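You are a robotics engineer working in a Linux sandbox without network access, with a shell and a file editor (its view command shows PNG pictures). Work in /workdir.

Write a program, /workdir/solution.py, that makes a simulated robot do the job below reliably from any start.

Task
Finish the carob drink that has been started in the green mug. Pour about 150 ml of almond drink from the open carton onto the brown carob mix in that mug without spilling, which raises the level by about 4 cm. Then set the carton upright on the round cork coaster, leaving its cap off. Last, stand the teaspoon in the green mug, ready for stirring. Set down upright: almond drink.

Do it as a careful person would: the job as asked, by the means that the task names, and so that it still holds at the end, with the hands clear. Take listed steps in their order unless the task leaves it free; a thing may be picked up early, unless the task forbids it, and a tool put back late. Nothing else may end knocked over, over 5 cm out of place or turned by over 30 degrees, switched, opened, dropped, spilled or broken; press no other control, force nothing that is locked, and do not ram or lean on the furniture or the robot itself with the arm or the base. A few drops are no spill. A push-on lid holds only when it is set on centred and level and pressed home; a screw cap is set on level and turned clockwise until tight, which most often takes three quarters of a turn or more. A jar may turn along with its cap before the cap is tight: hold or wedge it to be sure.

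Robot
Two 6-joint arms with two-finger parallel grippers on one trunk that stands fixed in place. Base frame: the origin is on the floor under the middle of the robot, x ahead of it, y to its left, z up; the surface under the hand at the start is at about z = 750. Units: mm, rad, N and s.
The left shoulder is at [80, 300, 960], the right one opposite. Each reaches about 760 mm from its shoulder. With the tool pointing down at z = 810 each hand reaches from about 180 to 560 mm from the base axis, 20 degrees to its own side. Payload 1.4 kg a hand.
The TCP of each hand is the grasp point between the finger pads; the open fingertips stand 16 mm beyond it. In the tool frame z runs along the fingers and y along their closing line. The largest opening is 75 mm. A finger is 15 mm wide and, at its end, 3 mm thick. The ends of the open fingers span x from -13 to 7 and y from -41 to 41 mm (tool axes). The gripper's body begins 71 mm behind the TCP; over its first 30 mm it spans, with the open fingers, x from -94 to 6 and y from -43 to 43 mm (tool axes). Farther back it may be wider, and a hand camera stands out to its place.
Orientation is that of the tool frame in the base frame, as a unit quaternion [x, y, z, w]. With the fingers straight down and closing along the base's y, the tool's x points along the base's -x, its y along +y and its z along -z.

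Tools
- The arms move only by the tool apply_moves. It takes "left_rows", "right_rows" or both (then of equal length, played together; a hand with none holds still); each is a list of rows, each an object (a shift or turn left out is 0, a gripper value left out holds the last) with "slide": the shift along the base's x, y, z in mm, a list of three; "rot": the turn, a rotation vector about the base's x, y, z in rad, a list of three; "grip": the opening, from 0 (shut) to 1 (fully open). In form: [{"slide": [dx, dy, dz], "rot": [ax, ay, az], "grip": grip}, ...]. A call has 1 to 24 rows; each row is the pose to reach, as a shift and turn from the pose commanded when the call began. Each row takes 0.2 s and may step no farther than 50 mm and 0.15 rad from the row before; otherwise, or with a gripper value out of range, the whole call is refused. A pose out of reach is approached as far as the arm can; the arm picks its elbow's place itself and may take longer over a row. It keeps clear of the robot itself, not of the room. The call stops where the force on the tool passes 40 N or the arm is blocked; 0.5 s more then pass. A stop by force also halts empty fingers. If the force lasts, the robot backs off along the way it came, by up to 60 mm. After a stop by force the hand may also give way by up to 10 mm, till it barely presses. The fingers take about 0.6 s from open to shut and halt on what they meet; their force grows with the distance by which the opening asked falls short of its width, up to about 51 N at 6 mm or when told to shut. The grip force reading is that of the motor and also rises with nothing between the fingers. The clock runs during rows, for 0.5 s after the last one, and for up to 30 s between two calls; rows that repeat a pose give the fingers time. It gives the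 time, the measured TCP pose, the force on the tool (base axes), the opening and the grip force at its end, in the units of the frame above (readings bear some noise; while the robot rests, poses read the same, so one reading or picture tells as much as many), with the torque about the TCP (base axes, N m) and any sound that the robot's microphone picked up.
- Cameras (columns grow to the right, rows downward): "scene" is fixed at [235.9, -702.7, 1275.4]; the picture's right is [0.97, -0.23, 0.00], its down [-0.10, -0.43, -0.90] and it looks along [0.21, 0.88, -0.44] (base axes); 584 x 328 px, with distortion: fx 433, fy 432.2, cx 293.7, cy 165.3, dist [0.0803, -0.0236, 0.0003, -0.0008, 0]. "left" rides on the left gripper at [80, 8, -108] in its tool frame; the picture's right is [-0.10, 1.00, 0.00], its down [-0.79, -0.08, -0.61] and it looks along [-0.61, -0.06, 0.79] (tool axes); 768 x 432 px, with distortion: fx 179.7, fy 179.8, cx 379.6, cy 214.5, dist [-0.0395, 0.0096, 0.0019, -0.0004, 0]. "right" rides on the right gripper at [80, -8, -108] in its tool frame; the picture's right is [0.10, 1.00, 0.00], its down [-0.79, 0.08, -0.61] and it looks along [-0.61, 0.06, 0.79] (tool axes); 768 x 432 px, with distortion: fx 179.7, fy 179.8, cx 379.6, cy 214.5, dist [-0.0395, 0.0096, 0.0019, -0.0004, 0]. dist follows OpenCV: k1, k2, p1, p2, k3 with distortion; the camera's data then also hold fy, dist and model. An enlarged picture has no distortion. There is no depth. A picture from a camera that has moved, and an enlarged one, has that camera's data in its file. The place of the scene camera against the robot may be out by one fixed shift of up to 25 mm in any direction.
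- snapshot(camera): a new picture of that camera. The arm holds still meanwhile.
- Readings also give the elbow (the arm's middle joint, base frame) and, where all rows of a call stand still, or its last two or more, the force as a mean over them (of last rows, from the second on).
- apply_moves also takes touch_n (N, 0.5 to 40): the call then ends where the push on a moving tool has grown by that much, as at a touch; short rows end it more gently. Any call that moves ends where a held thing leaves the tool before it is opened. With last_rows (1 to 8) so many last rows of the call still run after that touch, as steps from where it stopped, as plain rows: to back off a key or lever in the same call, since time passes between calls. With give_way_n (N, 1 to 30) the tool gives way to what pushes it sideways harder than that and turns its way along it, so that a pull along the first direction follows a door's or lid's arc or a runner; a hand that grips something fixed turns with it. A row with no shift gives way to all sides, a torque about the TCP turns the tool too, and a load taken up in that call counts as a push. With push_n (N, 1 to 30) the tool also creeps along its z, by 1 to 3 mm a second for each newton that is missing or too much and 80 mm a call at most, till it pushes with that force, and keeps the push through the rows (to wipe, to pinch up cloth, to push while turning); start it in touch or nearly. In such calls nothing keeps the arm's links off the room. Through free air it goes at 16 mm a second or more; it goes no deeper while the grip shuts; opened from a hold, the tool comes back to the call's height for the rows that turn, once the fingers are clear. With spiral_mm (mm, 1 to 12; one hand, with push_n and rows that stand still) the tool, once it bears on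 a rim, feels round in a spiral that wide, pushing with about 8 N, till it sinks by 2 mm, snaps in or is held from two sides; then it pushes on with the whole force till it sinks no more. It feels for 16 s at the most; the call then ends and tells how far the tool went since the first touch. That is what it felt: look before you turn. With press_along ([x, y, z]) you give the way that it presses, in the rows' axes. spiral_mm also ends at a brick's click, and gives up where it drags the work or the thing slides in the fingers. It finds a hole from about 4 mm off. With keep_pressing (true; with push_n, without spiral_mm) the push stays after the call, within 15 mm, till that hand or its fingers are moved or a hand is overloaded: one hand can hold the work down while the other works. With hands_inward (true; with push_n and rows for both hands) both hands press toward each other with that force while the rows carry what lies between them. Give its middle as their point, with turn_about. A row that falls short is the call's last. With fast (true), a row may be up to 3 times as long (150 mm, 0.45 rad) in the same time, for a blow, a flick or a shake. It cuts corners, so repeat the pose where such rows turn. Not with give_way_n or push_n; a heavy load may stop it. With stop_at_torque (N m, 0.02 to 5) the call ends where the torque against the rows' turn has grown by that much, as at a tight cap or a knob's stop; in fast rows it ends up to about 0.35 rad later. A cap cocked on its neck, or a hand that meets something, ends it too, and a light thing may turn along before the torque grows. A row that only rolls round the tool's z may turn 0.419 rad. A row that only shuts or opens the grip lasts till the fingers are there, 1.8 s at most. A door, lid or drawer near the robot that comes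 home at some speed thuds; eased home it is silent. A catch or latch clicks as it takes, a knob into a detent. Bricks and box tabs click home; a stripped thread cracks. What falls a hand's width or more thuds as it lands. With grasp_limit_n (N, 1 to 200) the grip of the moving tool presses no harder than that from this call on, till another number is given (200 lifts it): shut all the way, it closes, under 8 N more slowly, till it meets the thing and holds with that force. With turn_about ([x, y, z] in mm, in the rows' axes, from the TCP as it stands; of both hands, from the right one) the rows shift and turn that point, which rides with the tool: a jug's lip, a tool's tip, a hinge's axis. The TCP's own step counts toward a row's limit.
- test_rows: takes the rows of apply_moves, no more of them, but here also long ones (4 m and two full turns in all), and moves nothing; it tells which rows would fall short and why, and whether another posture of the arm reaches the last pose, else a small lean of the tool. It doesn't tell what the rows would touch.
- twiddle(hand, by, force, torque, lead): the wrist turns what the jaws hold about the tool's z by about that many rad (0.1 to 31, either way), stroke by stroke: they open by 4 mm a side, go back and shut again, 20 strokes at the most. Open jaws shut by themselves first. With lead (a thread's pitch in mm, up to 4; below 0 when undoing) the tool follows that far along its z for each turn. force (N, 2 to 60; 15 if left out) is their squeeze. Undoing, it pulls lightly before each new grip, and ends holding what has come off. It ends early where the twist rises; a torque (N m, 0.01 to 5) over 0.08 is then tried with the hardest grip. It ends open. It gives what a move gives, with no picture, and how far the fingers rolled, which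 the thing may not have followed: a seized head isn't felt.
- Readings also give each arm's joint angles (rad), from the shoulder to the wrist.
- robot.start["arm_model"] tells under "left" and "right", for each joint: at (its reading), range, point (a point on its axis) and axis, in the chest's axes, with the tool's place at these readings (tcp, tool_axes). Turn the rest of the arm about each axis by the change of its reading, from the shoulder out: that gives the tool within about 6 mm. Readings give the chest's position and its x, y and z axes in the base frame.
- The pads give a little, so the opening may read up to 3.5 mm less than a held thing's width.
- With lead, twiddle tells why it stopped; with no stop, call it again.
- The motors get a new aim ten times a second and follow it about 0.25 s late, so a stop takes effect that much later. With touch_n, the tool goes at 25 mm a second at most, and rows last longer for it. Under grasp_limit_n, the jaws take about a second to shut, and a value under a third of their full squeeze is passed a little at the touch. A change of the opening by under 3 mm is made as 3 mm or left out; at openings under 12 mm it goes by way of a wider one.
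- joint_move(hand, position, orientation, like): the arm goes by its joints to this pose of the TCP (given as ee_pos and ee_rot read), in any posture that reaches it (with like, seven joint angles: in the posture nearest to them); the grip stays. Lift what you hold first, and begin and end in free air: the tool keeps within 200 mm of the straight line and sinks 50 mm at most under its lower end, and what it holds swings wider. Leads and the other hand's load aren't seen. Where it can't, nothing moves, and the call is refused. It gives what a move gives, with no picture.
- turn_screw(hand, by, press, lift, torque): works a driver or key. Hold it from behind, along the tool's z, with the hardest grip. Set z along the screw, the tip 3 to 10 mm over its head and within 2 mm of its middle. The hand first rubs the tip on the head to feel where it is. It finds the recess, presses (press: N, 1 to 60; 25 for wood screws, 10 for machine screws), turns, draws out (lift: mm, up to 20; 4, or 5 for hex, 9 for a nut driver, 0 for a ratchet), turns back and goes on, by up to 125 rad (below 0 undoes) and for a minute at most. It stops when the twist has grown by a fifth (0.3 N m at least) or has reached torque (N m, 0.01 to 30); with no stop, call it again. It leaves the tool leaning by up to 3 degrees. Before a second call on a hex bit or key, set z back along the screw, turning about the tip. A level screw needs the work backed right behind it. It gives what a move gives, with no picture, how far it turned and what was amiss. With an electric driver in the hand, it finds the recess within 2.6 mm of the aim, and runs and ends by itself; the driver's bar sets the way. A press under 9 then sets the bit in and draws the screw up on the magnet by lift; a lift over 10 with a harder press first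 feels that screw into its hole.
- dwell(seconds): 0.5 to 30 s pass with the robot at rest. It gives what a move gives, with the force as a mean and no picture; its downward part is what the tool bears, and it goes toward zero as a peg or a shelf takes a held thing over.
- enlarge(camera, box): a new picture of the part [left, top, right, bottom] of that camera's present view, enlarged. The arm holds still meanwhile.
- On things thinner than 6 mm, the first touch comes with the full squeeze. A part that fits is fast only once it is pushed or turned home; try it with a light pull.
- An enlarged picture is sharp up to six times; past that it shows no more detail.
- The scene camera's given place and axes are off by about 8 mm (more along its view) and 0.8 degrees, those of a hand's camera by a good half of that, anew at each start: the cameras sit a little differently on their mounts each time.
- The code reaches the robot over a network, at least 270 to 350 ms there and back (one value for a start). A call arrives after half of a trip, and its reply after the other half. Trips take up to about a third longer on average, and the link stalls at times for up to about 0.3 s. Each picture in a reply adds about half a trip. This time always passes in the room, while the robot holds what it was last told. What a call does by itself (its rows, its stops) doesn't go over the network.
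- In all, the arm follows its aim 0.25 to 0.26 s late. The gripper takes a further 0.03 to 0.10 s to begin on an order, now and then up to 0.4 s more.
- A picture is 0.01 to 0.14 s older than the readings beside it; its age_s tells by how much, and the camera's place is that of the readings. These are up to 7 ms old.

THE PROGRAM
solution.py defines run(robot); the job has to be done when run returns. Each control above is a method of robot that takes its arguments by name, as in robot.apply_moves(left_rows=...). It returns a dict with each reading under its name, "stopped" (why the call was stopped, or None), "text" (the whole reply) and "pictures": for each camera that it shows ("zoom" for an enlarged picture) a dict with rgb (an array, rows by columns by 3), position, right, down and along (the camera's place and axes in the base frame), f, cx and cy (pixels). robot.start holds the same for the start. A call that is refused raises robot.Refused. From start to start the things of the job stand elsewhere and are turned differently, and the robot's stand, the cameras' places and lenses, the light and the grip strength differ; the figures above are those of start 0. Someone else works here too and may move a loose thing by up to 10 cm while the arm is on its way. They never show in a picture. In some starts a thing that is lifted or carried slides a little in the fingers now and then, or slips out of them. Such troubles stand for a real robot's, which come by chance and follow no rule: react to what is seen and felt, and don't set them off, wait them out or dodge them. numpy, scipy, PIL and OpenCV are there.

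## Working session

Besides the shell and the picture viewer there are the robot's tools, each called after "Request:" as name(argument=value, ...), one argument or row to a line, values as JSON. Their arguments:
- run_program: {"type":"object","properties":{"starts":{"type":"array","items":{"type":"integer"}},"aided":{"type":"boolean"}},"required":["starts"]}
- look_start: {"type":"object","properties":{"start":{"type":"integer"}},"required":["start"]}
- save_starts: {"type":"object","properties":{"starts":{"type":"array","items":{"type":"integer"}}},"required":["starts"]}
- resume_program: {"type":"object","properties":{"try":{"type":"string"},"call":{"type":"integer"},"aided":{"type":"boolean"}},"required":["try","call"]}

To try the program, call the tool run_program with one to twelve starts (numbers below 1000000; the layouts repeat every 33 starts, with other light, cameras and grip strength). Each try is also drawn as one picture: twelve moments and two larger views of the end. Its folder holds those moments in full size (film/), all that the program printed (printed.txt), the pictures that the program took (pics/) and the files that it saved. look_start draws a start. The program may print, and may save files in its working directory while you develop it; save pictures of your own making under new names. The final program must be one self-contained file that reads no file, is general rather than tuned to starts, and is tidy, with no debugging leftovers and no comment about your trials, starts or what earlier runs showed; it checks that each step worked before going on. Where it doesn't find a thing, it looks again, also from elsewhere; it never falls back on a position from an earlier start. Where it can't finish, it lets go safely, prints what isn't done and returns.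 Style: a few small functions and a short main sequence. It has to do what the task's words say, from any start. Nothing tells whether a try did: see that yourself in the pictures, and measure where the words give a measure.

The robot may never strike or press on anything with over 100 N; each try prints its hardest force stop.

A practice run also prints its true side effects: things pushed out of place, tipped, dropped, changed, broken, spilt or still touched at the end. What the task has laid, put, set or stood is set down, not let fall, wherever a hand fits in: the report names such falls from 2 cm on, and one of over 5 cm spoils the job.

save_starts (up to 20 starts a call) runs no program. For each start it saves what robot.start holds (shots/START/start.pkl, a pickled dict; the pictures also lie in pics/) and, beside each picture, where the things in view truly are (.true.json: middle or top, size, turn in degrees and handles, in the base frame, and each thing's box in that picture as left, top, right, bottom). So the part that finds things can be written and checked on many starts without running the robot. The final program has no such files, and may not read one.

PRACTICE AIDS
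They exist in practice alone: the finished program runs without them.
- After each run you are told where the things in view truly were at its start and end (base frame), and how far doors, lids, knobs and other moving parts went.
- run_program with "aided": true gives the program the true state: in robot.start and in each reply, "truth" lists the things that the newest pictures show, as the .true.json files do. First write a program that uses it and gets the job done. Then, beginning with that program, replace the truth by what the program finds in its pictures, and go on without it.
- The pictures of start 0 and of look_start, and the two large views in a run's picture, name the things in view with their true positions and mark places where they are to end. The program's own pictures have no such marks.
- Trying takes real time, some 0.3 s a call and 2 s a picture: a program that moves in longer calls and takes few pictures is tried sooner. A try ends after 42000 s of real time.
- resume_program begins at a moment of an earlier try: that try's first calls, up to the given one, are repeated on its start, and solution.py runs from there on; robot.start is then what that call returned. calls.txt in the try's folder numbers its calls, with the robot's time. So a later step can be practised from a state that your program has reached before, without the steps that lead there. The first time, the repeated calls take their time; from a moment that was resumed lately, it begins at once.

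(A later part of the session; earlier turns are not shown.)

```bash
cd /workdir; ls; ls src dev; wc -l src/*; cat src/a_base.py src/b_arm.py
```

```text
__pycache__
dev
pics
runs
shots
solution.py
src
start0
dev:
D.pkl
SP.pkl
__pycache__
calls.py
clear.py
dev_rot.py
e1.py
e2.py
e3.py
ed.py
errfit.py
exp_head.py
feas.py
fric.py
harness.py
kin.py
lay.py
load.py
m.png
m0.png
m1.png
m2.png
mk.sh
mont.py
ov.py
pics.py
replay.py
resume.txt
rp.py
show.py
spoonviews.pkl
src_v1
stiff.py
stiff2.py
streams.pkl
summ.py
survey.py
t.py
t2.py
t3.py
t_lev.py
t_slid.py
t_spoon.py
t_spoon2.py
t_spoon3.py
t_str.py
t_str2.py
traces.py
truecam.py
x1.py
x2.py
x3.py
x4.py
xlib.py

src:
a_base.py
b_arm.py
c_see.py
d_plan.py
e_steps.py
f_main.py
  194 src/a_base.py
  167 src/b_arm.py
  360 src/c_see.py
  226 src/d_plan.py
  414 src/e_steps.py
   55 src/f_main.py
 1416 total
"""Pours almond drink into the green mug, sets the carton on the coaster and stands the teaspoon in the mug.

Poses are 4x4 matrices in the base frame, lengths are in mm and angles in rad.
"""
import itertools
import time

import cv2
import numpy as np
from scipy.ndimage import map_coordinates
from scipy.optimize import least_squares
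from scipy.spatial.transform import Rotation

DEG = np.pi / 180
UP = np.array([0.0, 0.0, 1.0])

# Sizes of the things
TABLE = 750.0
MUG_TOP, MUG_OUTER, MUG_INNER = TABLE + 95, 39.0, 34.5
COASTER_TOP, COASTER_RADIUS = TABLE + 6, 50.0
CARTON = np.array([90.0, 61.0, 191.0])
SPOUT_TOP, SPOUT_RADIUS = 203.0, 11.0
CARTON_MIDDLE = np.array([0.0, 0.0, 80.0])
CARTON_BALLS = np.array([[x, 0, z, 42.0] for x in (-18, 18) for z in (25, 72, 120, 168)])
HEAVIEST = 10.5  # N, a full carton
SPOON_TIP = np.array([70.0, 0.0, 12.0])

# The job
RISE = 40.0  # of the level in the mug
SHORTFALL = 5.0  # of the level that is not worth topping up
FLOW = 0.42  # mm/s that the level rises under a stream 1 mm wide; it goes with the square of the width
LOOK_TIME, STEP_TIME, AFTERFLOW = 0.6, 1.0, 0.8  # s for a picture, for a change of tilt and until a stream has stopped
CARTON_SQUEEZE = 24  # N
CARRY_HEIGHT = 35.0
POUR_PITCHES = np.array([18, 22, 26, 30]) * DEG
POUR_SIDE = 72 * DEG  # the carton tips this far to the right of where the fingers point
DRY_TILT, LAST_TILT = 46 * DEG, 97 * DEG

# The arms
SIDE = {"left": 1, "right": -1}
UPPER_ARM, FOREARM, ELBOW_OFFSET, WRIST_LINK = 264.0, 252.2, 0.2402, 74.0
WRIST_TO_TCP = np.array([44.0, 0.0, 166.3])
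JOINT_MIN = np.array([-2.5, -1.536, 0.035, -1.536, -1.536, -2.059])
JOINT_MAX = np.array([2.5, 2.059, 3.054, 1.536, 1.536, 2.059])
SOFTNESS = 1e-3 / np.array([80, 90, 65, 11, 10, 10])  # rad for each N mm
FRICTION = np.array([0, 0.36, 0.36, 0.16, 0.16, 0.16])  # share of a load that a joint's friction bears or adds
FINGERTIPS = np.array([[7.0, -39.5, 16.0], [7.0, 39.5, 16.0]])
OPENING = 75.0
# Balls (x, y, z, radius) in the tool frame that cover wrist, camera and gripper; the last four are the fingers
HAND_BALLS = np.array([[-44, 0, -135, 35], [-44, 0, -100, 38], [30, 0, -108, 15], [55, 4, -108, 12], [80, 8, -108, 20]]
                      + [[x, y, z, r] for x, z, r in ((-72, -68, 28), (-44, -62, 28), (-14, -62, 28), (-20, -25, 20),
                                                      (-3, 5, 12)) for y in (-36, 36)], float)
# Spread of what the readings leave out: joint offsets, shift of the arm, shift and turn of the camera on its mount
ERROR_SPREAD = np.r_[np.array([0.9, 0.9, 0.9, 3, 3, 3]) * DEG, [2.5] * 3, [3.0, 3.0, 5.0], [0.35 * DEG] * 3]
# Postures high above the table: out of the way, and looking at the work area with the wrist turned various ways
PARKED = {"left": [0.4, -0.08, 1.18, 1.4, 0, 0], "right": [-0.2, -0.08, 1.18, 1.4, 0, 0]}
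LOOKOUTS = {"left": [[-0.15, -0.08, 1.18, 1.4, -0.2, 0.3], [0.7, -0.1, 0.95, 1.4, 1.1, -1.4],
                     [-0.28, -0.3, 1.3, 1.1, 0.24, -1.5], [-0.6, -0.19, 1.15, 1.3, -0.82, 0.96]],
            "right": [[0.41, 0.06, 1.07, 1.4, -0.2, 0.3], [0.93, -0.08, 0.95, 1.35, 0.76, -0.83],
                      [0.47, -0.15, 1.0, 1.3, -0.27, 1.6], [0.0, 0.1, 0.95, 1.2, -0.85, 1.5]]}


class Trouble(Exception):
    """A step cannot be finished."""


# ---------------------------------------------------------------- geometry

def turn(axis, angle):
    """Rotation matrix about x, y or z."""
    i = "xyz".index(axis)
    j, k = (i + 1) % 3, (i + 2) % 3
    R = np.eye(3)
    R[j, j] = R[k, k] = np.cos(angle)
    R[k, j] = np.sin(angle)
    R[j, k] = -R[k, j]
    return R


def pose(position=(0, 0, 0), rotation=np.eye(3)):
    T = np.eye(4)
    T[:3, :3], T[:3, 3] = rotation, position
    return T


def place(T, points):
    """Points given in the frame T, in the frame that T is given in."""
    return np.asarray(points, float) @ T[:3, :3].T + T[:3, 3]


def standing(x, y, yaw=0.0, z=TABLE):
    return pose([x, y, z], turn("z", yaw))


def spot_of(T):
    return np.r_[T[:2, 3], np.arctan2(T[1, 0], T[0, 0])]


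def above(T, height):
    return pose(height * UP) @ T


def pointing(heading, pitch, roll=0.0):
    """Tool orientation with the fingers along a heading and pitched down; at roll 0 the camera is underneath."""
    return turn("z", heading) @ turn("y", np.pi / 2 + pitch) @ turn("z", roll)


def rotvec(R):
    return Rotation.from_matrix(R).as_rotvec()


def matrix(vector):
    return Rotation.from_rotvec(vector).as_matrix()


def unit(vectors):
    return vectors / np.linalg.norm(vectors, axis=-1, keepdims=True)


def ring(angles):
    return np.stack([np.cos(angles), np.sin(angles), np.zeros_like(angles)], axis=-1)


def lattice(*axes):
    return np.array(list(itertools.product(*axes)), float)


def around(spot, reach, top=TABLE):
    """The corners of a box on the table round a spot."""
    return lattice(spot[0] + np.array([-reach, reach]), spot[1] + np.array([-reach, reach]), [TABLE, top])


def bearing(start, end):
    return np.arctan2(end[1] - start[1], end[0] - start[0])


def apart(a, b):
    return np.hypot(a[0] - b[0], a[1] - b[1])


def wrap(angle, period=2 * np.pi):
    return (angle + period / 2) % period - period / 2


def between(A, B, step=40.0, angle=0.12):
    """Poses on the straight way from A to B, without A."""
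    shift, spin = B[:3, 3] - A[:3, 3], rotvec(B[:3, :3] @ A[:3, :3].T)
    n = int(max(np.linalg.norm(shift) / step, np.linalg.norm(spin) / angle)) + 1
    return [pose(A[:3, 3] + shift * i / n, matrix(spin * i / n) @ A[:3, :3]) for i in range(1, n + 1)]


def chain(side, q):
    """Shoulder, elbow and the two wrist points at the joint angles q, and the TCP's pose."""
    yaw = turn("z", q[0])
    wrist = yaw @ turn("y", q[1] + q[2] + q[3])
    links = [[60, 300 * side, 960] + 20 * yaw[:, 0], UPPER_ARM * yaw @ turn("y", q[1])[:, 2],
             FOREARM * yaw @ turn("y", q[1] + q[2] - ELBOW_OFFSET)[:, 2], WRIST_LINK * wrist[:, 2]]
    points, R = np.cumsum(links, axis=0), wrist @ turn("x", q[4]) @ turn("z", q[5])
    return points, pose(points[3] + R @ WRIST_TO_TCP, R)


def forward(side, q):
    return chain(side, q)[1]


def body(side, q):
    """Balls (x, y, z, radius) that cover the arm and its hand."""
    points, T = chain(side, q)
    links = np.vstack([np.linspace(A, B, 6) for A, B in zip(points, points[1:])])
    return np.vstack([np.c_[links, np.full(len(links), 45.0)], np.c_[place(T, HAND_BALLS[:, :3]), HAND_BALLS[:, 3]]])


def gap(balls, others):
    """The least distance between two sets of balls."""
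    return (np.linalg.norm(balls[:, None, :3] - others[:, :3], axis=2) - balls[:, 3:] - others[:, 3]).min()


def inverse(side, T):
    """Joint angles for a TCP pose, or None if it is too far away."""
    x, y, z = T[:3, 3] - T[:3, :3] @ WRIST_TO_TCP - [60, 300 * side, 960]
    yaw = np.arctan2(y, x)
    M = turn("z", -yaw) @ T[:3, :3]
    pitch = np.arctan2(M[0, 2], M[2, 2]) % (2 * np.pi)
    out, up = np.hypot(x, y) - 20 - WRIST_LINK * np.sin(pitch), z - WRIST_LINK * np.cos(pitch)
    cosine = (out ** 2 + up ** 2 - UPPER_ARM ** 2 - FOREARM ** 2) / (2 * UPPER_ARM * FOREARM)
    if abs(cosine) > 1:
        return None
    bend = np.arccos(cosine)
    shoulder = np.arctan2(out, up) - np.arctan2(FOREARM * np.sin(bend), UPPER_ARM + FOREARM * cosine)
    elbow = bend + ELBOW_OFFSET
    swing, roll = -np.arcsin(np.clip(M[1, 2], -1, 1)), np.arctan2(M[1, 0], M[1, 1])
    return np.array([yaw, shoulder, elbow, pitch - shoulder - elbow, swing, roll])


# ---------------------------------------------------------------- arms

class Arm:
    """One arm with its camera. It takes and gives true poses: the readings corrected by the errors in `error`."""

    def __init__(self, robot, name):
        self.robot, self.name, self.side = robot, name, SIDE[name]
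        self.shoulder = np.array([60.0, 300.0 * self.side])
        self.readings = dict(robot.start)
        self.error = np.zeros(len(ERROR_SPREAD))
        self.home = self.joints()
        self.lens = robot.start["pictures"][name]
        self.mount = np.linalg.inv(self.read_pose()) @ picture_pose(self.lens)
        self.white = self.tips = None
        self.hold = None  # the TCP's pose in the frame of the thing that it holds
        self.taken_at, self.held_width = None, 0.0
        self.load, self.load_point = 0.0, np.zeros(3)

    def read(self, key):
        return np.array(self.readings[f"{self.name}_{key}"], float)

    def read_pose(self):
        return pose(self.read("ee_pos"), Rotation.from_quat(self.read("ee_rot")).as_matrix())

    def joints(self):
        j, mirror = self.read("joint angles"), -self.side
        return np.array([mirror * j[0], j[1], j[3], j[4], mirror * (j[5] - np.pi / 2), mirror * j[6]])

    def shift(self, error):
        """Shift of the whole arm; the joint offsets are taken to leave the TCP in place at the home posture."""
        return error[6:9] + forward(self.side, self.home)[:3, 3] - forward(self.side, self.home + error[:6])[:3, 3]

    def pose(self, q=None, error=None):
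        error = self.error if error is None else error
        return pose(self.shift(error)) @ forward(self.side, (self.joints() if q is None else q) + error[:6])

    def held_pose(self):
        return self.pose() @ np.linalg.inv(self.hold)

    def true_mount(self, error=None):
        error = self.error if error is None else error
        return self.mount @ pose(error[9:12], matrix(error[12:15]))

    def body(self, q=None):
        q = self.joints() if q is None else q
        return body(self.side, q + self.error[:6]) + np.r_[self.shift(self.error), 0]

    def bulk(self, q=None):
        """Balls that cover the arm together with the carton, if it holds that."""
        if self.hold is None or self.name != "left":
            return self.body(q)
        carton = place(self.pose(q) @ np.linalg.inv(self.hold), CARTON_BALLS[:, :3])
        return np.vstack([self.body(q), np.c_[carton, CARTON_BALLS[:, 3]]])

    def solve(self, T):
        """The joint readings at which the tool truly is at T, or None."""
        q = inverse(self.side, pose(-self.shift(self.error)) @ T)
        return None if q is None else q - self.error[:6]

    def margin(self, T, load=0.0):
        """How far the joints stay from their limits at T under a load; below zero where T is out of reach."""
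        q = self.solve(T)
        if q is None:
            return -1.0
        both = np.array([q, self.aim(q, load)])
        return min((both - JOINT_MIN).min(), (JOINT_MAX - both).min(), both[:, 2].min() - ELBOW_OFFSET - 0.15)

    def levers(self, q):
        """How fast each joint raises the load."""
        heights = [place(forward(self.side, q + nudge), self.load_point)[2] for nudge in np.eye(7, 6) * 1e-4]
        return (np.array(heights[:6]) - heights[6]) / 1e-4

    def aim(self, q, load, motion=0.0):
        """The posture to ask for so that the soft joints hold q under a load (N), or lift the load to it by a motion."""
        if not load:
            return q
        levers = self.levers(q)
        lifting = np.clip(motion * np.sign(levers) / 0.002, 0, 1)
        return q + load * SOFTNESS * levers * (1 + FRICTION * (2 * lifting - 1))

    def send(self, rows, **options):
        reply = self.robot.apply_moves(**{f"{self.name}_rows": rows}, **options)
        self.readings.update(reply)
        stopped = reply["stopped"] or ""
        if "now the measured one" in stopped:
            self.load = 0.0
        if self.hold is not None and ("left the tool" in stopped or self.read("grip_width") < self.held_width / 2):
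            self.hold, self.load = None, 0.0
            raise Trouble(f"the {self.name} hand lost what it held")
        if stopped:
            raise Trouble(f"the {self.name} arm was stopped: {stopped}")

    def play(self, postures, load=None):
        """Runs through joint postures, a row for each, going over to a new load.

        Under a load each call ends by easing off onto the joints' friction, which keeps the tool nearest to its command.
        """
        way = [self.joints(), *postures]
        loads = np.linspace(self.load, self.load if load is None else load, len(way))
        for first in range(0, len(postures), 18):
            last = min(first + 18, len(postures))
            aims = [self.aim(way[i], loads[i], (way[i] - way[i - 1]) * (i > first)) for i in range(first, last + 1)]
            aims = [forward(self.side, q) for q in aims + [self.aim(way[last], loads[last])] * bool(loads[last])]
            self.load = loads[last]
            try:
                self.send([{"slide": (T - aims[0])[:3, 3].tolist(), "rot": rotvec(T[:3, :3] @ aims[0][:3, :3].T).tolist()}
                           for A, B in zip(aims, aims[1:]) for T in between(A, B, 49, 0.148)])
            except Trouble:
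                self.weigh(way[last], loads[last])
                raise
        self.weigh(way[-1], loads[-1])

    def weigh(self, q, expected):
        """Corrects an expected load by how far the arm has come to rest below the posture q."""
        if expected and self.hold is not None:
            levers = self.levers(q)
            extra = levers @ (q - self.joints()) / (levers @ (self.aim(q, 1.0) - q))
            self.load = np.clip(self.load + extra, 0.1, 1.3 * HEAVIEST)

    def move(self, *path, step=35.0, angle=0.11, load=None):
        """Moves in straight lines through the poses of a path."""
        path = (self.pose(),) + path
        postures = [self.solve(T) for A, B in zip(path, path[1:]) for T in between(A, B, step, angle)]
        if any(q is None for q in postures):
            raise Trouble(f"a pose is out of the {self.name} arm's reach")
        self.play(postures, load)

    def swing(self, *route):
        """Moves by the joints through the postures of a route."""
        postures = [self.joints()]
        for q in route:
            poses = [forward(self.side, p) for p in np.linspace(postures[-1], q, 21)]
            rows = max(len(between(A, B, 2.0, 0.006)) for A, B in zip(poses, poses[1:]))
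            postures += list(np.linspace(postures[-1], q, rows + 1)[1:])
        self.play(postures[1:])

    def open(self, width=OPENING):
        self.hold, self.load = None, 0.0
        self.send([{"grip": width / OPENING}])

    def shut(self, frame, narrowest, widest, squeeze=200):
        """Shuts the fingers on a thing that rests at frame; tells by their opening whether they hold it."""
        self.send([{"grip": 0.0}], grasp_limit_n=squeeze)
        self.held_width = float(self.read("grip_width"))
        if not narrowest < self.held_width < widest:
            return False
        found = np.linalg.inv(frame) @ self.pose()
        self.taken_at, self.hold = frame, square(found)
        return True

    def look(self, points=None, box=None):
        """An enlarged picture of the part of the camera's view that holds these points."""
        size = np.array(self.lens["rgb"].shape[1::-1])
        if box is None:
            pixels = project(self.pose() @ self.true_mount(), self.lens, points)
            low, high = np.clip(pixels.min(0) - 10, 0, size - 40), np.clip(pixels.max(0) + 10, 40, size)
            box = [*low, *high]
        reply = self.robot.enlarge(camera=self.name, box=[int(edge) for edge in box])
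        return View(self, reply["pictures"]["zoom"], box)


def square(hold):
    """A hold as the fingers leave it once shut: the thing's y axis lies along their closing line, through the TCP."""
    closing = hold[:3, 1] * np.sign(hold[1, 1])
    return pose(hold[:3, 3] * [1, 0, 1], matrix(np.cross(closing, [0, 1, 0])) @ hold[:3, :3])
```

```bash
cd /workdir; cat src/d_plan.py
```

```text
# ---------------------------------------------------------------- planning

# Where to look first
WORK_AREA = np.array([(280, -160, 750), (280, -160, 850), (280, 400, 750), (280, 400, 950), (760, -100, 750),
                      (760, 320, 750), (680, 320, 950)])
USUAL_SPOTS = {"mug": (480, 0), "coaster": (560, 150), "carton": (460, 230), "spoon": (430, -170)}
SEARCH_SHIFTS = [np.zeros(3), *(160 * ring(np.array([0, 180, 240, 300, 120, 60]) * DEG))]
CARTON_POINTS = lattice(np.linspace(-45, 45, 7), [-30, 30], np.linspace(0, CARTON[2], 28))
HAND_POINTS = np.vstack([lattice(np.linspace(-94, 10, 7), [-58, 58], [-58]), lattice([-40, 7], [-45, 45], [-20]),
                         lattice(np.linspace(-94, 6, 5), [-45, 45], [-75, -100]),
                         lattice([65, 95], [-10, 25], [-122, -94])])


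class Scene:
    """The arms and what is known of the things."""

    def __init__(self, robot):
        self.left, self.right = self.arms = [Arm(robot, name) for name in SIDE]
        self.spots = {}  # name: (x, y, yaw) for the things that stand free
        self.level = self.goal = None  # of the drink in the mug
        self.first_view = self.first_hold = None  # of the carton in the fingers

    def other(self, arm):
        return self.right if arm is self.left else self.left

    def room(self, balls, ignore=()):
        """The least distance of balls (x, y, z, radius) from the table, the robot's platform and the things."""
        x, y, z, radius = balls.T
        gaps = [np.where(z < 930, np.maximum(x - 150, z - 900), np.inf)] + ([] if "table" in ignore else [z - TABLE])
        for name, reach, top in (("mug", 41, MUG_TOP), ("mug", 78, MUG_TOP - 10), ("carton", 55, TABLE + SPOUT_TOP + 6)):
            if name in self.spots and name not in ignore:
                gaps.append(np.maximum(np.hypot(x - self.spots[name][0], y - self.spots[name][1]) - reach, z - top))
        return (np.min(gaps, axis=0) - radius).min()

    def ease(self, arm, poses, load=0.0, ignore=(), fingers=True):
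        """How comfortably the arm takes all these poses, as a joint margin; below zero if it cannot."""
        worst = 0.3
        for T in poses:
            worst = min(worst, arm.margin(T, load))
            if worst < 0:
                break
            balls = arm.body(arm.solve(T))
            worst = min(worst, self.room(balls if fingers else balls[:-4], ignore) / 150)
        return worst


def best(options, what):
    """The option with the greatest merit, without that merit, which comes first in each."""
    option = max(options, key=lambda option: option[0], default=None)
    if option is None:
        raise Trouble(f"no way was found to {what}")
    return option[1:]


def viewpoint(arm, scene, target, azimuth, distance, elevations, avoid=None):
    """A tool pose from which the camera has a free view of a target, as nearly from the given place as the arm can."""
    avoid = scene.other(arm).bulk() if avoid is None else avoid
    changes = lattice(np.arange(-80, 81, 20) * DEG, (np.array(elevations) - elevations[0]) * DEG,
                      [0, -50, 60, 130, 200], [0, -0.22], [0, -0.4, 0.4, -0.75, 0.75], [0, -0.6, 0.6])
    for turned, raised, farther, nod, pan, roll in changes[np.argsort(abs(changes) @ [1.4, 3, 0.006, 1, 1.5, 0.3])]:
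        heading, pitch = azimuth + turned + np.pi, elevations[0] * DEG + raised
        eye = target - (distance + farther) * pointing(heading, pitch)[:, 2]
        R = pointing(heading, pitch, roll) @ turn("x", pan) @ turn("y", 0.11 - nod)
        T = pose(eye - R @ arm.mount[:3, 3], R)
        if arm.margin(T) > 0.08:
            balls, line = arm.body(arm.solve(T)), np.c_[np.linspace(eye, target, 16)[:-4], np.full(12, 15.0)]
            if gap(balls, avoid) > 50 and scene.room(balls) > 35 and min(gap(line, avoid), scene.room(line)) > 0:
                return T
    raise Trouble(f"the {arm.name} camera finds no place to look from")


def carton_grip(pitch, askew=0.0):
    """The TCP in the carton's frame when the fingers hold its broad faces from a narrow side, pitched down.

    Fingers that come askew reach only just past the corners.
    """
    pitches = np.array([18, 30, 45, 60, 90]) * DEG
    depth, drop = np.interp(pitch, pitches, [34, 28, 28, 33, 45]), np.interp(pitch, pitches, [72, 66, 52, 44, 40])
    if abs(askew) > 12 * DEG:
        depth = 8 - 16 * np.cos(pitch) + CARTON[1] / 2 * np.sin(abs(askew))
    face = pose([-CARTON[0] / 2, 0, CARTON[2] - drop], turn("z", askew))
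    return face @ pose([depth, -np.clip(depth * np.tan(askew), -4, 4), 0], pointing(0, pitch))


def hover(T):
    """T raised until the fingertips are clear of a standing carton's top."""
    return above(T, TABLE + CARTON[2] + 32 - T[2, 3])


def grip_ease(scene, frame, grip, load=HEAVIEST):
    """How comfortably the left hand comes down over a carton that stands at frame, and bears a load."""
    arm, T = scene.left, frame @ grip
    arm.load_point = place(np.linalg.inv(grip), CARTON_MIDDLE)
    return min(scene.ease(arm, [T, above(T, CARRY_HEIGHT)], load, ["carton"]), arm.margin(hover(T)))


def pouring_grips(scene, spot):
    """The flat grips, fit for pouring, that can be taken on a carton at spot: (merit, frame, grip)."""
    for pitch, flip in itertools.product(POUR_PITCHES, (0, np.pi)):
        frame, grip = standing(spot[0], spot[1], spot[2] + flip), carton_grip(pitch)
        comfort = grip_ease(scene, frame, grip)
        if comfort > 0.05:
            yield min(comfort, 0.15) - 0.5 * (pitch - POUR_PITCHES[0]), frame, grip


def turning_grips(scene, spot):
    """Grips with which a carton at spot can be turned towards the arm: (merit, frame, grip, turn)."""
    x, y, yaw = spot
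    facing = bearing(scene.left.shoulder, spot)
    for pitch, flip, askew in lattice(np.arange(20, 91, 10), (0, 180), (0, 9, 15, 19, 23)) * DEG:
        wanted = wrap(facing - yaw - flip)
        frame, askew = standing(x, y, yaw + flip), askew * np.sign(wanted)
        comfort = grip_ease(scene, frame, carton_grip(pitch, askew), 0)
        if comfort < 0.04 or abs(wanted) > 120 * DEG:
            continue
        further = np.clip(wanted - askew, -45 * DEG, 45 * DEG)
        grip = carton_grip(pitch, askew)
        if min(grip_ease(scene, frame @ standing(0, 0, further * part, 0), grip, 0) for part in (0.5, 1)) > 0.04:
            yield min(comfort, 0.12) - 0.5 * abs(askew) - 0.03 * abs(wanted), frame, grip, further


def pour_pose(mug, hold, heading, tilt):
    """The TCP when the carton is tilted so far: as low as may be, and from DRY_TILT on with the lip over the mug."""
    out = ring(np.array(-POUR_SIDE))
    R = turn("z", heading) @ matrix(np.cross(UP, out) * tilt)
    short = np.interp(tilt, [0, 25 * DEG, DRY_TILT], [150, 85, 10])
    lip = np.r_[mug[:2], 0] - short * turn("z", heading) @ out
    carton = pose(lip - R @ (out * SPOUT_RADIUS + SPOUT_TOP * UP), R)
    points = np.vstack([place(carton, CARTON_POINTS), place(carton @ hold, HAND_POINTS)])
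    floor = np.interp(np.linalg.norm(points[:, :2] - mug[:2], axis=1), [50, 62, 88, 112],
                      [MUG_TOP + 12, MUG_TOP + 4, MUG_TOP, TABLE + CARRY_HEIGHT])
    return above(carton @ hold, (floor - points[:, 2]).max())


def pour_headings(scene):
    """Headings of the held carton with which it can be tipped over the mug: (merit, heading)."""
    arm, mug = scene.left, scene.spots["mug"]
    for heading in np.arange(-120, 80, 5) * DEG:
        poses = (pour_pose(mug, arm.hold, heading, tilt) for tilt in np.linspace(LAST_TILT, 0, 7))
        comfort = min(arm.margin(T, arm.load) for T in poses)
        if comfort > 0:
            yield min(comfort, 0.25) - 0.02 * abs(heading - bearing(arm.shoulder, mug)), heading


def coaster_frames(scene):
    """Poses in which the held carton can be set on the coaster: (merit, frame)."""
    arm, (x, y, _) = scene.left, scene.spots["coaster"]
    for change in np.arange(-90, 91, 10) * DEG:
        frame = standing(x, y, bearing(arm.shoulder, (x, y)) + change, COASTER_TOP)
        comfort = grip_ease(scene, frame, arm.hold, arm.load)
        if comfort > 0.02:
            yield comfort - 0.05 * abs(change), frame


def spoon_grip(along, heading, pitch, sideways=0.0):
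    """The TCP in the spoon's frame when the fingertips stand on the table on either side of the handle."""
    R = turn("x", sideways) @ pointing(heading, pitch)
    lowest = min(([7, 0, 16], [-8, 0, 16]), key=lambda corner: (R @ corner)[2])
    return pose([along, 0, 0] - R @ lowest, R)


def spoon_ease(scene, frame, grip):
    poses = [above(frame @ grip, height) for height in (-8, 60, 120)]
    return scene.ease(scene.right, poses, ignore=["table"])


def standing_grips(scene, spot):
    """Grips on the handle's end with the camera on the bowl's side, fit to stand the spoon up: (merit, frame, grip)."""
    for pitch in np.array([100, 110, 120]) * DEG:
        grip = spoon_grip(-48, np.pi, pitch)
        comfort = spoon_ease(scene, standing(*spot), grip)
        if comfort > 0.05:
            yield min(comfort, 0.2) - 0.2 * abs(pitch - 110 * DEG), standing(*spot), grip


def spoon_lays(scene, spot, bare):
    """Frames on the bare table where the spoon would offer a standing grip, or lie nearer the arm: (merit, frame)."""
    shoulder = scene.right.shoulder
    for shift, way in [(0, 0), *lattice([45, 95, 150], np.arange(0, 360, 45) * DEG)]:
        middle = np.r_[spot[:2], 0] + shift * ring(np.array(way))
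        nearer = apart(spot, shoulder) - apart(middle, shoulder)
        if nearer < -40 or (shift and bare(np.linspace(spot * [1, 1, 0], middle, 30)).min() < 22):
            continue
        for yaw in np.arange(0, 360, 15) * DEG:
            frame = standing(middle[0], middle[1], yaw)
            room = bare(place(frame, lattice([-60, -20, 20, 60], [0], [0]))).min()
            if room > 25:
                offer = max((merit for merit, _, _ in standing_grips(scene, (middle[0], middle[1], yaw))), default=0)
                if offer > 0.11 or nearer > 40:
                    yield offer + min(room, 50) / 500 + (nearer - 1.2 * shift) / 4000, frame


def relaying_grips(scene, spot, bare):
    """Grips with which the spoon can be laid better: (merit, frame, grip, new frame)."""
    lays = sorted(spoon_lays(scene, spot, bare), key=lambda lay: -lay[0])
    for heading, pitch, sideways in lattice([0, 180], [60, 75, 90, 105, 120], [0, -12, 12, -22, 22]) * DEG:
        grip = spoon_grip(-20, heading, pitch, sideways)
        comfort = min(spoon_ease(scene, standing(*spot), grip), 0.15)
        for merit, lay in lays if comfort > 0.05 else ():
            if spoon_ease(scene, lay, grip) > 0.08:
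                yield merit + comfort - 0.3 * abs(sideways) - 0.05 * abs(pitch - np.pi / 2), standing(*spot), grip, lay
                break


def spoon_in_mug(mug, heading):
    """The spoon's frame when it stands on the bottom of the mug, leaning a little along a heading."""
    R = turn("z", heading) @ turn("y", 10 * DEG) @ turn("z", np.pi) @ turn("y", np.pi / 2)
    return pose(np.r_[mug[:2], TABLE + 9] - 9 * ring(np.array(heading)) - R @ SPOON_TIP, R)


def backed_off(T):
    """T drawn back along the fingers and up, clear of the mug and the spoon in it."""
    return above(T @ pose([0, 0, -60]), 30)


def spoon_headings(scene):
    """Headings with which the held spoon can be lowered into the mug: (merit, heading)."""
    arm, mug = scene.right, scene.spots["mug"]
    for change in np.arange(-90, 91, 10) * DEG:
        heading = bearing(arm.shoulder, mug) + change
        T = spoon_in_mug(mug, heading) @ arm.hold
        comfort = scene.ease(arm, [T, above(T, 115), backed_off(T)], fingers=False)
        if comfort > 0.03:
            yield comfort - 0.03 * abs(change), heading
```

```bash
cd /workdir; cat src/e_steps.py src/f_main.py
```

```text
# ---------------------------------------------------------------- moving about and looking

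def travel(arm, scene, q):
    """Swings an arm to a posture, lifting it over the things where they are in the way."""
    start, lift, other = arm.joints(), np.array([0, -0.35, 0, 0, 0, 0]), scene.other(arm).bulk()

    def clearance(postures):
        return min(min(scene.room(balls), gap(balls, other)) for balls in map(arm.body, postures))

    needed = min(clearance([start, q]) - 8, 40)
    for route in ([q], [q + lift, q], [start + lift, q + lift, q], [start + lift, PARKED[arm.name], q + lift, q]):
        if clearance(np.vstack([np.linspace(A, B, 12) for A, B in zip([start] + route, route)])) > needed:
            return arm.swing(*route)
    raise Trouble(f"the {arm.name} arm finds no free way")


def park(arm, scene):
    travel(arm, scene, np.array(PARKED[arm.name]))


def survey(scene):
    """Looks at the table with both hands from several postures, to find the things and the arms' own errors."""
    views = []
    for arm in scene.arms:
        T = arm.pose()
        if T[2, 3] < 940:
            raised = pose([T[0, 3] - 10, T[1, 3], 1070], pointing(bearing(arm.shoulder, T[:2, 3]), 1.0))
            arm.move(above(T, 940 - T[2, 3]), raised)
    scene.left.swing(PARKED["left"])
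    for arm in (scene.right, scene.left):
        fingers = []
        for q in LOOKOUTS[arm.name]:
            arm.swing(q)
            views.append(arm.look(WORK_AREA))
            if q in LOOKOUTS[arm.name][::3]:
                fingers.append(arm.look(box=[290, 160, 470, 260]))
        arm.tips = find_fingertips(fingers)
        arm.swing(PARKED[arm.name])
    scene.spots = calibrate(scene.arms, views)


def sight(arm, name, centre, reach=110):
    """Looks for a thing round a centre from where the arm is; gives its spot and the view, or None."""
    if name == "spoon":
        view = arm.look(around(centre, reach + 60))
        spot = spot_spoon(view, centre, reach)
    else:
        view = arm.look(around(centre, reach + 30, THINGS[name][1]))
        spot, _ = spot_thing(view, name, centre, reach + 70) or (None, None)
    return None if spot is None else (spot, view)


def look_from(arm, scene, *where):
    travel(arm, scene, arm.solve(viewpoint(arm, scene, *where)))


def go_and_sight(arm, scene, name, centre, aside):
    """Like sight, from a place on the arm's own side of the centre, or turned aside from that."""
    target = np.r_[centre[:2], THINGS[name][1] if name in THINGS else TABLE]
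    try:
        T = viewpoint(arm, scene, target, bearing(target, arm.shoulder) + aside, 270, (55, 48, 62, 40, 33))
    except Trouble:
        return None
    travel(arm, scene, arm.solve(T))
    return sight(arm, name, target)


def find(arm, scene, name):
    """Looks for a thing where it was last, then all round and from other sides; gives its spot and the view.

    Other things can pass for the spoon in a single view, so that has to show in the same place from a second side.
    """
    last = scene.spots.get(name, USUAL_SPOTS[name])[:2]
    for aside, shift in itertools.product((0, 0.8, -0.8), SEARCH_SHIFTS):
        found = first = go_and_sight(arm, scene, name, last + shift[:2], aside)
        if first and name == "spoon":
            found = go_and_sight(arm, scene, name, first[0], 0.5 - aside)
        if found and apart(found[0], first[0]) < 25:
            scene.spots[name] = found[0]
            return found
    raise Trouble(f"the {name} was not found")


# ---------------------------------------------------------------- the carton

def look_at_print(arm):
    """A picture of the held carton's near face, up to the fingers."""
    return arm.look(place(arm.pose(), [[0, -60, 0], [0, 60, 0], [120, -40, -30], [120, 45, -30]]))


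def check_carton(scene):
    """Looks how the carton sits in the fingers and corrects the hold; a long slide is a trouble."""
    arm, first = scene.left, scene.first_hold
    hold = slid_hold(scene.first_view, look_at_print(arm), first)
    arm.hold = arm.hold if hold is None else hold
    if hold is None or np.linalg.norm((hold - first)[:3, 3]) > 15 or hold[:3, 2] @ first[:3, 2] < np.cos(12 * DEG):
        raise Trouble("the carton has slid in the fingers")


def grasp_carton(scene, frame, grip):
    """Comes down over the carton that was seen at frame and grips it; False if it turns out not to be there."""
    arm = scene.left
    travel(arm, scene, arm.solve(above(hover(frame @ grip), 25)))
    arm.move(hover(frame @ grip))
    frame = carton_nearby(arm.look(place(frame, lattice([-60, 45], [-50, 50], [150, 205]))), frame)
    if frame is None:
        return False
    T = frame @ grip
    arm.move(above(hover(T), -10))
    arm.move(above(T, 10), step=20)
    if np.linalg.norm(arm.pose()[:3, 3] - above(T, 10)[:3, 3]) < 15:
        arm.move(T)
        if arm.shut(frame, CARTON[1] - 7, CARTON[1] + 4, CARTON_SQUEEZE):
            arm.load_point = place(np.linalg.inv(arm.hold), CARTON_MIDDLE)
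            scene.first_view, scene.first_hold = look_at_print(arm), arm.hold
            del scene.spots["carton"]
            return True
    leave_carton(scene)
    return False


def leave_carton(scene):
    """Opens the left hand and draws it up and away from the standing carton."""
    arm = scene.left
    if arm.hold is not None:
        scene.spots["carton"] = spot_of(arm.held_pose())
    arm.open()
    arm.move(above(hover(arm.pose()), 20), step=25)


def take_carton(scene):
    """Lifts the carton in a grip fit for pouring; where it offers none, it is first turned where it stands."""
    arm = scene.left
    park(scene.right, scene)
    for _ in range(8):
        spot, _ = find(arm, scene, "carton")
        options = list(pouring_grips(scene, spot))
        if not options:
            frame, grip, further = best(turning_grips(scene, spot), "grip the carton")
            if grasp_carton(scene, frame, grip):
                arm.move(arm.held_pose() @ standing(0, 0, further, 0) @ arm.hold, step=10, angle=0.06)
                leave_carton(scene)
        elif grasp_carton(scene, *best(options, "grip the carton")):
            T = arm.pose()
            arm.play([arm.joints()] * 3 + [arm.solve(above(T, height)) for height in (8, 20)], load=0.8 * HEAVIEST)
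            return arm.move(above(T, CARRY_HEIGHT), step=15)
    raise Trouble("the carton could not be gripped")


def carry(scene, frame):
    """Carries the carton upright and low over the table to a frame, round the mug where that is in the way."""
    arm, start, mug = scene.left, scene.left.held_pose(), scene.spots["mug"]
    halfway = between(start, frame, 1)
    halfway = halfway[len(halfway) // 2]
    away = ring(bearing(mug, halfway[:2, 3]))
    for route in (*([pose(detour * away) @ halfway] for detour in (0, 30, 60, 100)), [above(start, 100), above(frame, 100)]):
        frames = [F for A, B in zip([start] + route, route + [frame]) for F in between(A, B, 20)]
        cartons = np.vstack([place(F, CARTON_POINTS) for F in frames])
        clear = len(route) > 1 or scene.room(np.c_[cartons, np.zeros(len(cartons))], ["table"]) > 8
        if clear and scene.ease(arm, [F @ arm.hold for F in frames], arm.load) > 0.02:
            return arm.move(*(F @ arm.hold for F in route + [frame]), step=20, angle=0.08)
    raise Trouble("the carton finds no free way")


def set_down(scene, frame):
    """Lowers the carton to a frame, lets the surface take its weight and lets go."""
    arm = scene.left
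    T = frame @ arm.hold
    if arm.pose()[2, 3] > T[2, 3] + 12:
        arm.move(above(T, 10), step=10)
    arm.play([arm.solve(above(T, 3))] + [arm.solve(T)] * 6, load=0)
    leave_carton(scene)


def watch_mug(arm, scene):
    """A view of the mug and the room over it, by which its spot is corrected; None if the mug is no longer there."""
    mug = scene.spots["mug"]
    view = arm.look(np.vstack([around(mug, 52, MUG_TOP), np.r_[mug[:2], MUG_TOP + 90]]))
    seen = refine(view, "mug", mug)
    if seen is None:
        return None
    scene.spots["mug"] = seen[0]
    return view


def tip(scene, heading, end):
    """Changes the carton's tilt to end, briskly where it is so great that the drink may run."""
    arm, poses = scene.left, []
    tilt = np.arccos(min(arm.held_pose()[2, 2], 1))
    while tilt != end or not poses:
        pace = (6.5 if tilt > DRY_TILT else 3.5) * DEG
        tilt = np.clip(end, tilt - pace, tilt + pace)
        poses.append(pour_pose(scene.spots["mug"], arm.hold, heading, tilt))
    arm.move(*poses, angle=0.125)


def run_stream(scene, heading):
    """Tips the carton until a full stream runs, and keeps that up until the level is about to reach its goal.

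    A thin stream breaks up into stray drops, so the steps are brisk until it is full, and never go back.
    While splashes hide the level it is reckoned from the stream's width, on the safe side.
    """
    arm, tilt, level, width, rate = scene.left, DRY_TILT, scene.level, 0.0, 0.0
    tip(scene, heading, tilt)
    check_carton(scene)
    for _ in range(50):
        passed, step = LOOK_TIME, np.interp(width, [1.5, 3.8], [4.5, 0]) * DEG
        if step > 0.8 * DEG and scene.goal - level > 2.5 * rate:
            tilt, passed = tilt + step, LOOK_TIME + STEP_TIME
            if tilt > LAST_TILT:
                return
            arm.move(pour_pose(scene.spots["mug"], arm.hold, heading, tilt))
        view = watch_mug(scene.right, scene)
        if view is None:
            return
        width = stream_width(view, scene.spots["mug"])
        rate = FLOW * width ** 2
        level = (drink_level(view, scene.spots["mug"], scene.level - 5, level + rate * passed + 10)
                 or level + 1.4 * (rate or 6) * passed)
        if scene.goal - level < max(rate * AFTERFLOW, 2.5):
            return


def pour_once(scene, heading):
    """Brings the carton beside the mug, lets the drink run if the mug is still there, and rights the carton."""
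    arm = scene.left
    carry(scene, pour_pose(scene.spots["mug"], arm.hold, heading, 0) @ np.linalg.inv(arm.hold))
    check_carton(scene)
    if watch_mug(scene.right, scene):
        try:
            run_stream(scene, heading)
        finally:
            if arm.hold is not None:
                tip(scene, heading, 0)


def get_ready_to_pour(scene):
    """Chooses the way to tip the carton and puts the right camera where it looks into the mug; gives the heading."""
    left, mug = scene.left, scene.spots["mug"]
    heading, = best(pour_headings(scene), "tip the carton over the mug")
    poses = [pour_pose(mug, left.hold, heading, tilt) for tilt in np.linspace(0, LAST_TILT, 6)]
    postures = [left.solve(T) for T in between(left.pose(), poses[0], 80, 0.4) + poses]
    swept = np.vstack([left.bulk(left.aim(q, load)) for q in postures if q is not None for load in (0, left.load)])
    look_from(scene.right, scene, np.r_[mug[:2], MUG_TOP - 20], heading - POUR_SIDE, 370, (55, 53, 57), swept)
    return heading


def read_level(scene):
    """Reads the resting level in the mug, and at the first time sets its goal; False if it is not seen."""
    view = watch_mug(scene.right, scene)
    level = view and drink_level(view, scene.spots["mug"], *((scene.level - 8, 80) if scene.goal else (10, 48)))
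    if level:
        scene.level, scene.goal = level, scene.goal or level + RISE
    return bool(level)


def pour_drink(scene):
    """Pours until the level in the mug has risen by RISE."""
    take_carton(scene)
    for _ in range(6):
        heading = get_ready_to_pour(scene)
        check_carton(scene)
        if read_level(scene) and scene.level < scene.goal - SHORTFALL:
            pour_once(scene, heading)
        if not read_level(scene):
            find(scene.right, scene, "mug")
        elif scene.level >= scene.goal - SHORTFALL:
            return
    raise Trouble("the level in the mug did not come right")


def coaster_shows(view, spot):
    """Whether enough of the coaster's rim shows round a spot, with the carton over it."""
    return refine(view, "coaster", spot * [1, 1, 0], share=0.14) is not None


def set_carton_on_coaster(scene):
    """Sets the carton on the coaster and looks that it stands there."""
    left, right = scene.arms
    if left.hold is None:
        take_carton(scene)
    for aside in (0, 0.7, -0.7, 0):
        coaster, _ = find(right, scene, "coaster")
        frame, = best(coaster_frames(scene), "reach the coaster")
        postures = np.linspace(left.joints(), left.solve(above(frame @ left.hold, CARRY_HEIGHT)), 5)
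        look_from(right, scene, np.r_[coaster[:2], TABLE], bearing(coaster, right.shoulder) + aside, 380, (48, 42, 54),
                  np.vstack([left.bulk(left.aim(q, left.load)) for q in postures]))
        check_carton(scene)
        waiting = left.held_pose()
        carry(scene, above(frame, CARRY_HEIGHT))
        check_carton(scene)
        if coaster_shows(right.look(around(coaster, 80)), coaster):
            break
        carry(scene, waiting)
    else:
        raise Trouble("the coaster was not seen under the carton")
    set_down(scene, frame)
    views = [right.look(around(coaster, 80))]
    park(right, scene)
    carton, view = find(left, scene, "carton")
    if apart(carton, coaster) > 22 or not any(coaster_shows(v, coaster) for v in views + [view]):
        raise Trouble("the carton did not come to stand on the coaster")


# ---------------------------------------------------------------- the spoon

def touch_down(arm, T):
    """Lowers the fingertips to T and on in small steps, until the table stops them."""
    arm.move(above(T, 14), step=20)
    for _ in range(8):
        before = arm.pose()[2, 3]
        arm.move(above(T, before - T[2, 3] - 5))
        if before - arm.pose()[2, 3] < 2 and before < T[2, 3] + 9:
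            return
    raise Trouble("the fingertips did not meet the table")


def grasp_spoon(scene, frame, grip):
    """Picks up the spoon that was seen at frame; False if it turns out not to be there."""
    arm = scene.right
    arm.open(40)
    travel(arm, scene, arm.solve(above(frame @ grip, 120)))
    expected = spot_of(frame)
    spot, _ = sight(arm, "spoon", expected, 30) or (None, None)
    if spot is None or apart(spot, expected) > 20 or abs(wrap(spot[2] - expected[2])) > 0.15:
        return False
    frame = standing(*spot)
    touch_down(arm, frame @ grip)
    frame = above(frame, (arm.pose() - frame @ grip)[2, 3])
    gripped = arm.shut(frame, 0.8, 13)
    if not gripped:
        arm.open(40)
    arm.move(above(arm.pose(), 35), step=15)
    return gripped


def lay_spoon(scene, frame):
    """Lays the spoon on the table at frame and draws the hand up."""
    arm = scene.right
    T = frame @ arm.hold
    arm.swing(arm.solve(above(T, 35)))
    touch_down(arm, T)
    arm.open(40)
    arm.move(above(T, 120), step=25)
    scene.spots["spoon"] = spot_of(frame)


def take_spoon(scene):
    """Lifts the spoon in a grip fit to stand it up; where it offers none, it is first laid another way round."""
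    arm = scene.right
    for _ in range(8):
        spot, view = find(arm, scene, "spoon")
        options = list(standing_grips(scene, spot))
        if not options:
            frame, grip, lay = best(relaying_grips(scene, spot, bare_table(view, spot)), "grip the spoon")
            if grasp_spoon(scene, frame, grip):
                lay_spoon(scene, lay)
            else:
                arm.move(above(frame @ grip, 120))
        else:
            frame, grip = best(options, "grip the spoon")
            gripped = grasp_spoon(scene, frame, grip)
            arm.move(above(frame @ grip, 120))
            if gripped:
                return
    raise Trouble("the spoon could not be gripped")


def aim_spoon(scene, aside):
    """Brings the spoon's tip over the mug, watched by the left camera.

    Gives the TCP's pose with the spoon standing, and a view of the mug still empty; None if the mug has moved.
    """
    left, right = scene.arms
    mug, _ = find(left, scene, "mug")
    heading, = best(spoon_headings(scene), "bring the spoon over the mug")
    T = spoon_in_mug(mug, heading) @ right.hold
    swept = np.vstack([right.body(q) for q in np.linspace(right.joints(), right.solve(above(T, 115)), 5)])
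    look_from(left, scene, np.r_[mug[:2], MUG_TOP + 20], heading + np.pi / 2 + aside, 330, (30, 38, 46), swept)
    travel(right, scene, right.solve(above(T, 165)))
    empty = left.look(around(mug, 80, MUG_TOP + 100))
    right.move(above(T, 115))
    view = left.look(around(mug, 80, MUG_TOP + 100))
    if refine(view, "mug", mug) is None:
        right.move(above(T, 165))
        return None
    bowl = newcomer(empty, view, mug)
    if len(bowl) < 40:
        raise Trouble("the spoon is not seen over the mug")
    miss = bowl[np.argsort(bowl[:, 2])[:15]].mean(0) - place(right.held_pose(), SPOON_TIP)
    if np.linalg.norm(miss) > 28:
        raise Trouble("the spoon has slid in the fingers")
    return pose(-miss * [1, 1, 0.5]) @ T, empty


def stand_spoon(scene):
    """Stands the spoon in the mug, bowl down, and looks that it is there."""
    left, right = scene.arms
    park(left, scene)
    take_spoon(scene)
    aimed = aim_spoon(scene, 0) or aim_spoon(scene, -0.4) or aim_spoon(scene, 0.4)
    if aimed is None:
        raise Trouble("the mug was not seen under the spoon")
    T, empty = aimed
    right.move(above(T, 100), above(T, 15), step=15)
    right.move(T)
    right.open(35)
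    right.move(backed_off(T), above(backed_off(T), 80), step=20)
    park(right, scene)
    if len(newcomer(empty, left.look(box=empty.box), scene.spots["mug"])) < 40:
        raise Trouble("the spoon is not seen in the mug")
    park(left, scene)


# ---------------------------------------------------------------- the job

def put_carton_back(scene):
    """Sets the held carton down where it is, or where it was taken if it hangs over the coaster."""
    arm = scene.left
    T = arm.held_pose()
    frame = standing(*spot_of(T))
    if T[2, 3] > TABLE + 12 and apart(T[:2, 3], scene.spots.get("coaster", (0, 0))) < 105:
        frame = arm.taken_at
        carry(scene, above(frame, CARRY_HEIGHT))
    set_down(scene, frame)


def let_go(scene):
    """Puts down what the hands hold, opens them and takes them out of the way."""
    left, right = scene.arms
    if left.hold is not None:
        put_carton_back(scene)
    scene.spots.setdefault("carton", np.r_[left.pose()[:2, 3], 0])
    if left.pose()[2, 3] < TABLE + CARTON[2] + 25:
        leave_carton(scene)
    park(left, scene)
    if right.hold is None:
        right.open(40)
    right.move(above(right.pose(), max(TABLE + (120 if right.hold is None else 240) - right.pose()[2, 3], 0)), step=25)
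    if right.hold is not None:
        travel(right, scene, right.solve(above(right.taken_at @ right.hold, 120)))
        lay_spoon(scene, right.taken_at)
    park(right, scene)


def attempt(robot, scene, step, tries=5):
    """Does a step, starting it afresh with empty hands after a trouble; tells whether it got done."""
    for _ in range(tries):
        for action in (step, let_go):
            try:
                action(scene)
                if action is step:
                    return True
            except (Trouble, robot.Refused) as trouble:
                print(f"{action.__name__}: {trouble}")
    return False


STEPS = {"finding the things": survey, "pouring the almond drink": pour_drink,
         "setting the carton on the coaster": set_carton_on_coaster, "standing the spoon in the mug": stand_spoon}


def run(robot):
    scene = Scene(robot)
    for done, step in enumerate(STEPS.values()):
        if not attempt(robot, scene, step):
            print("Not done:", ", ".join(list(STEPS)[done:]))
            return
    print("Done: the drink is poured, the carton is on the coaster and the spoon stands in the mug.")
```

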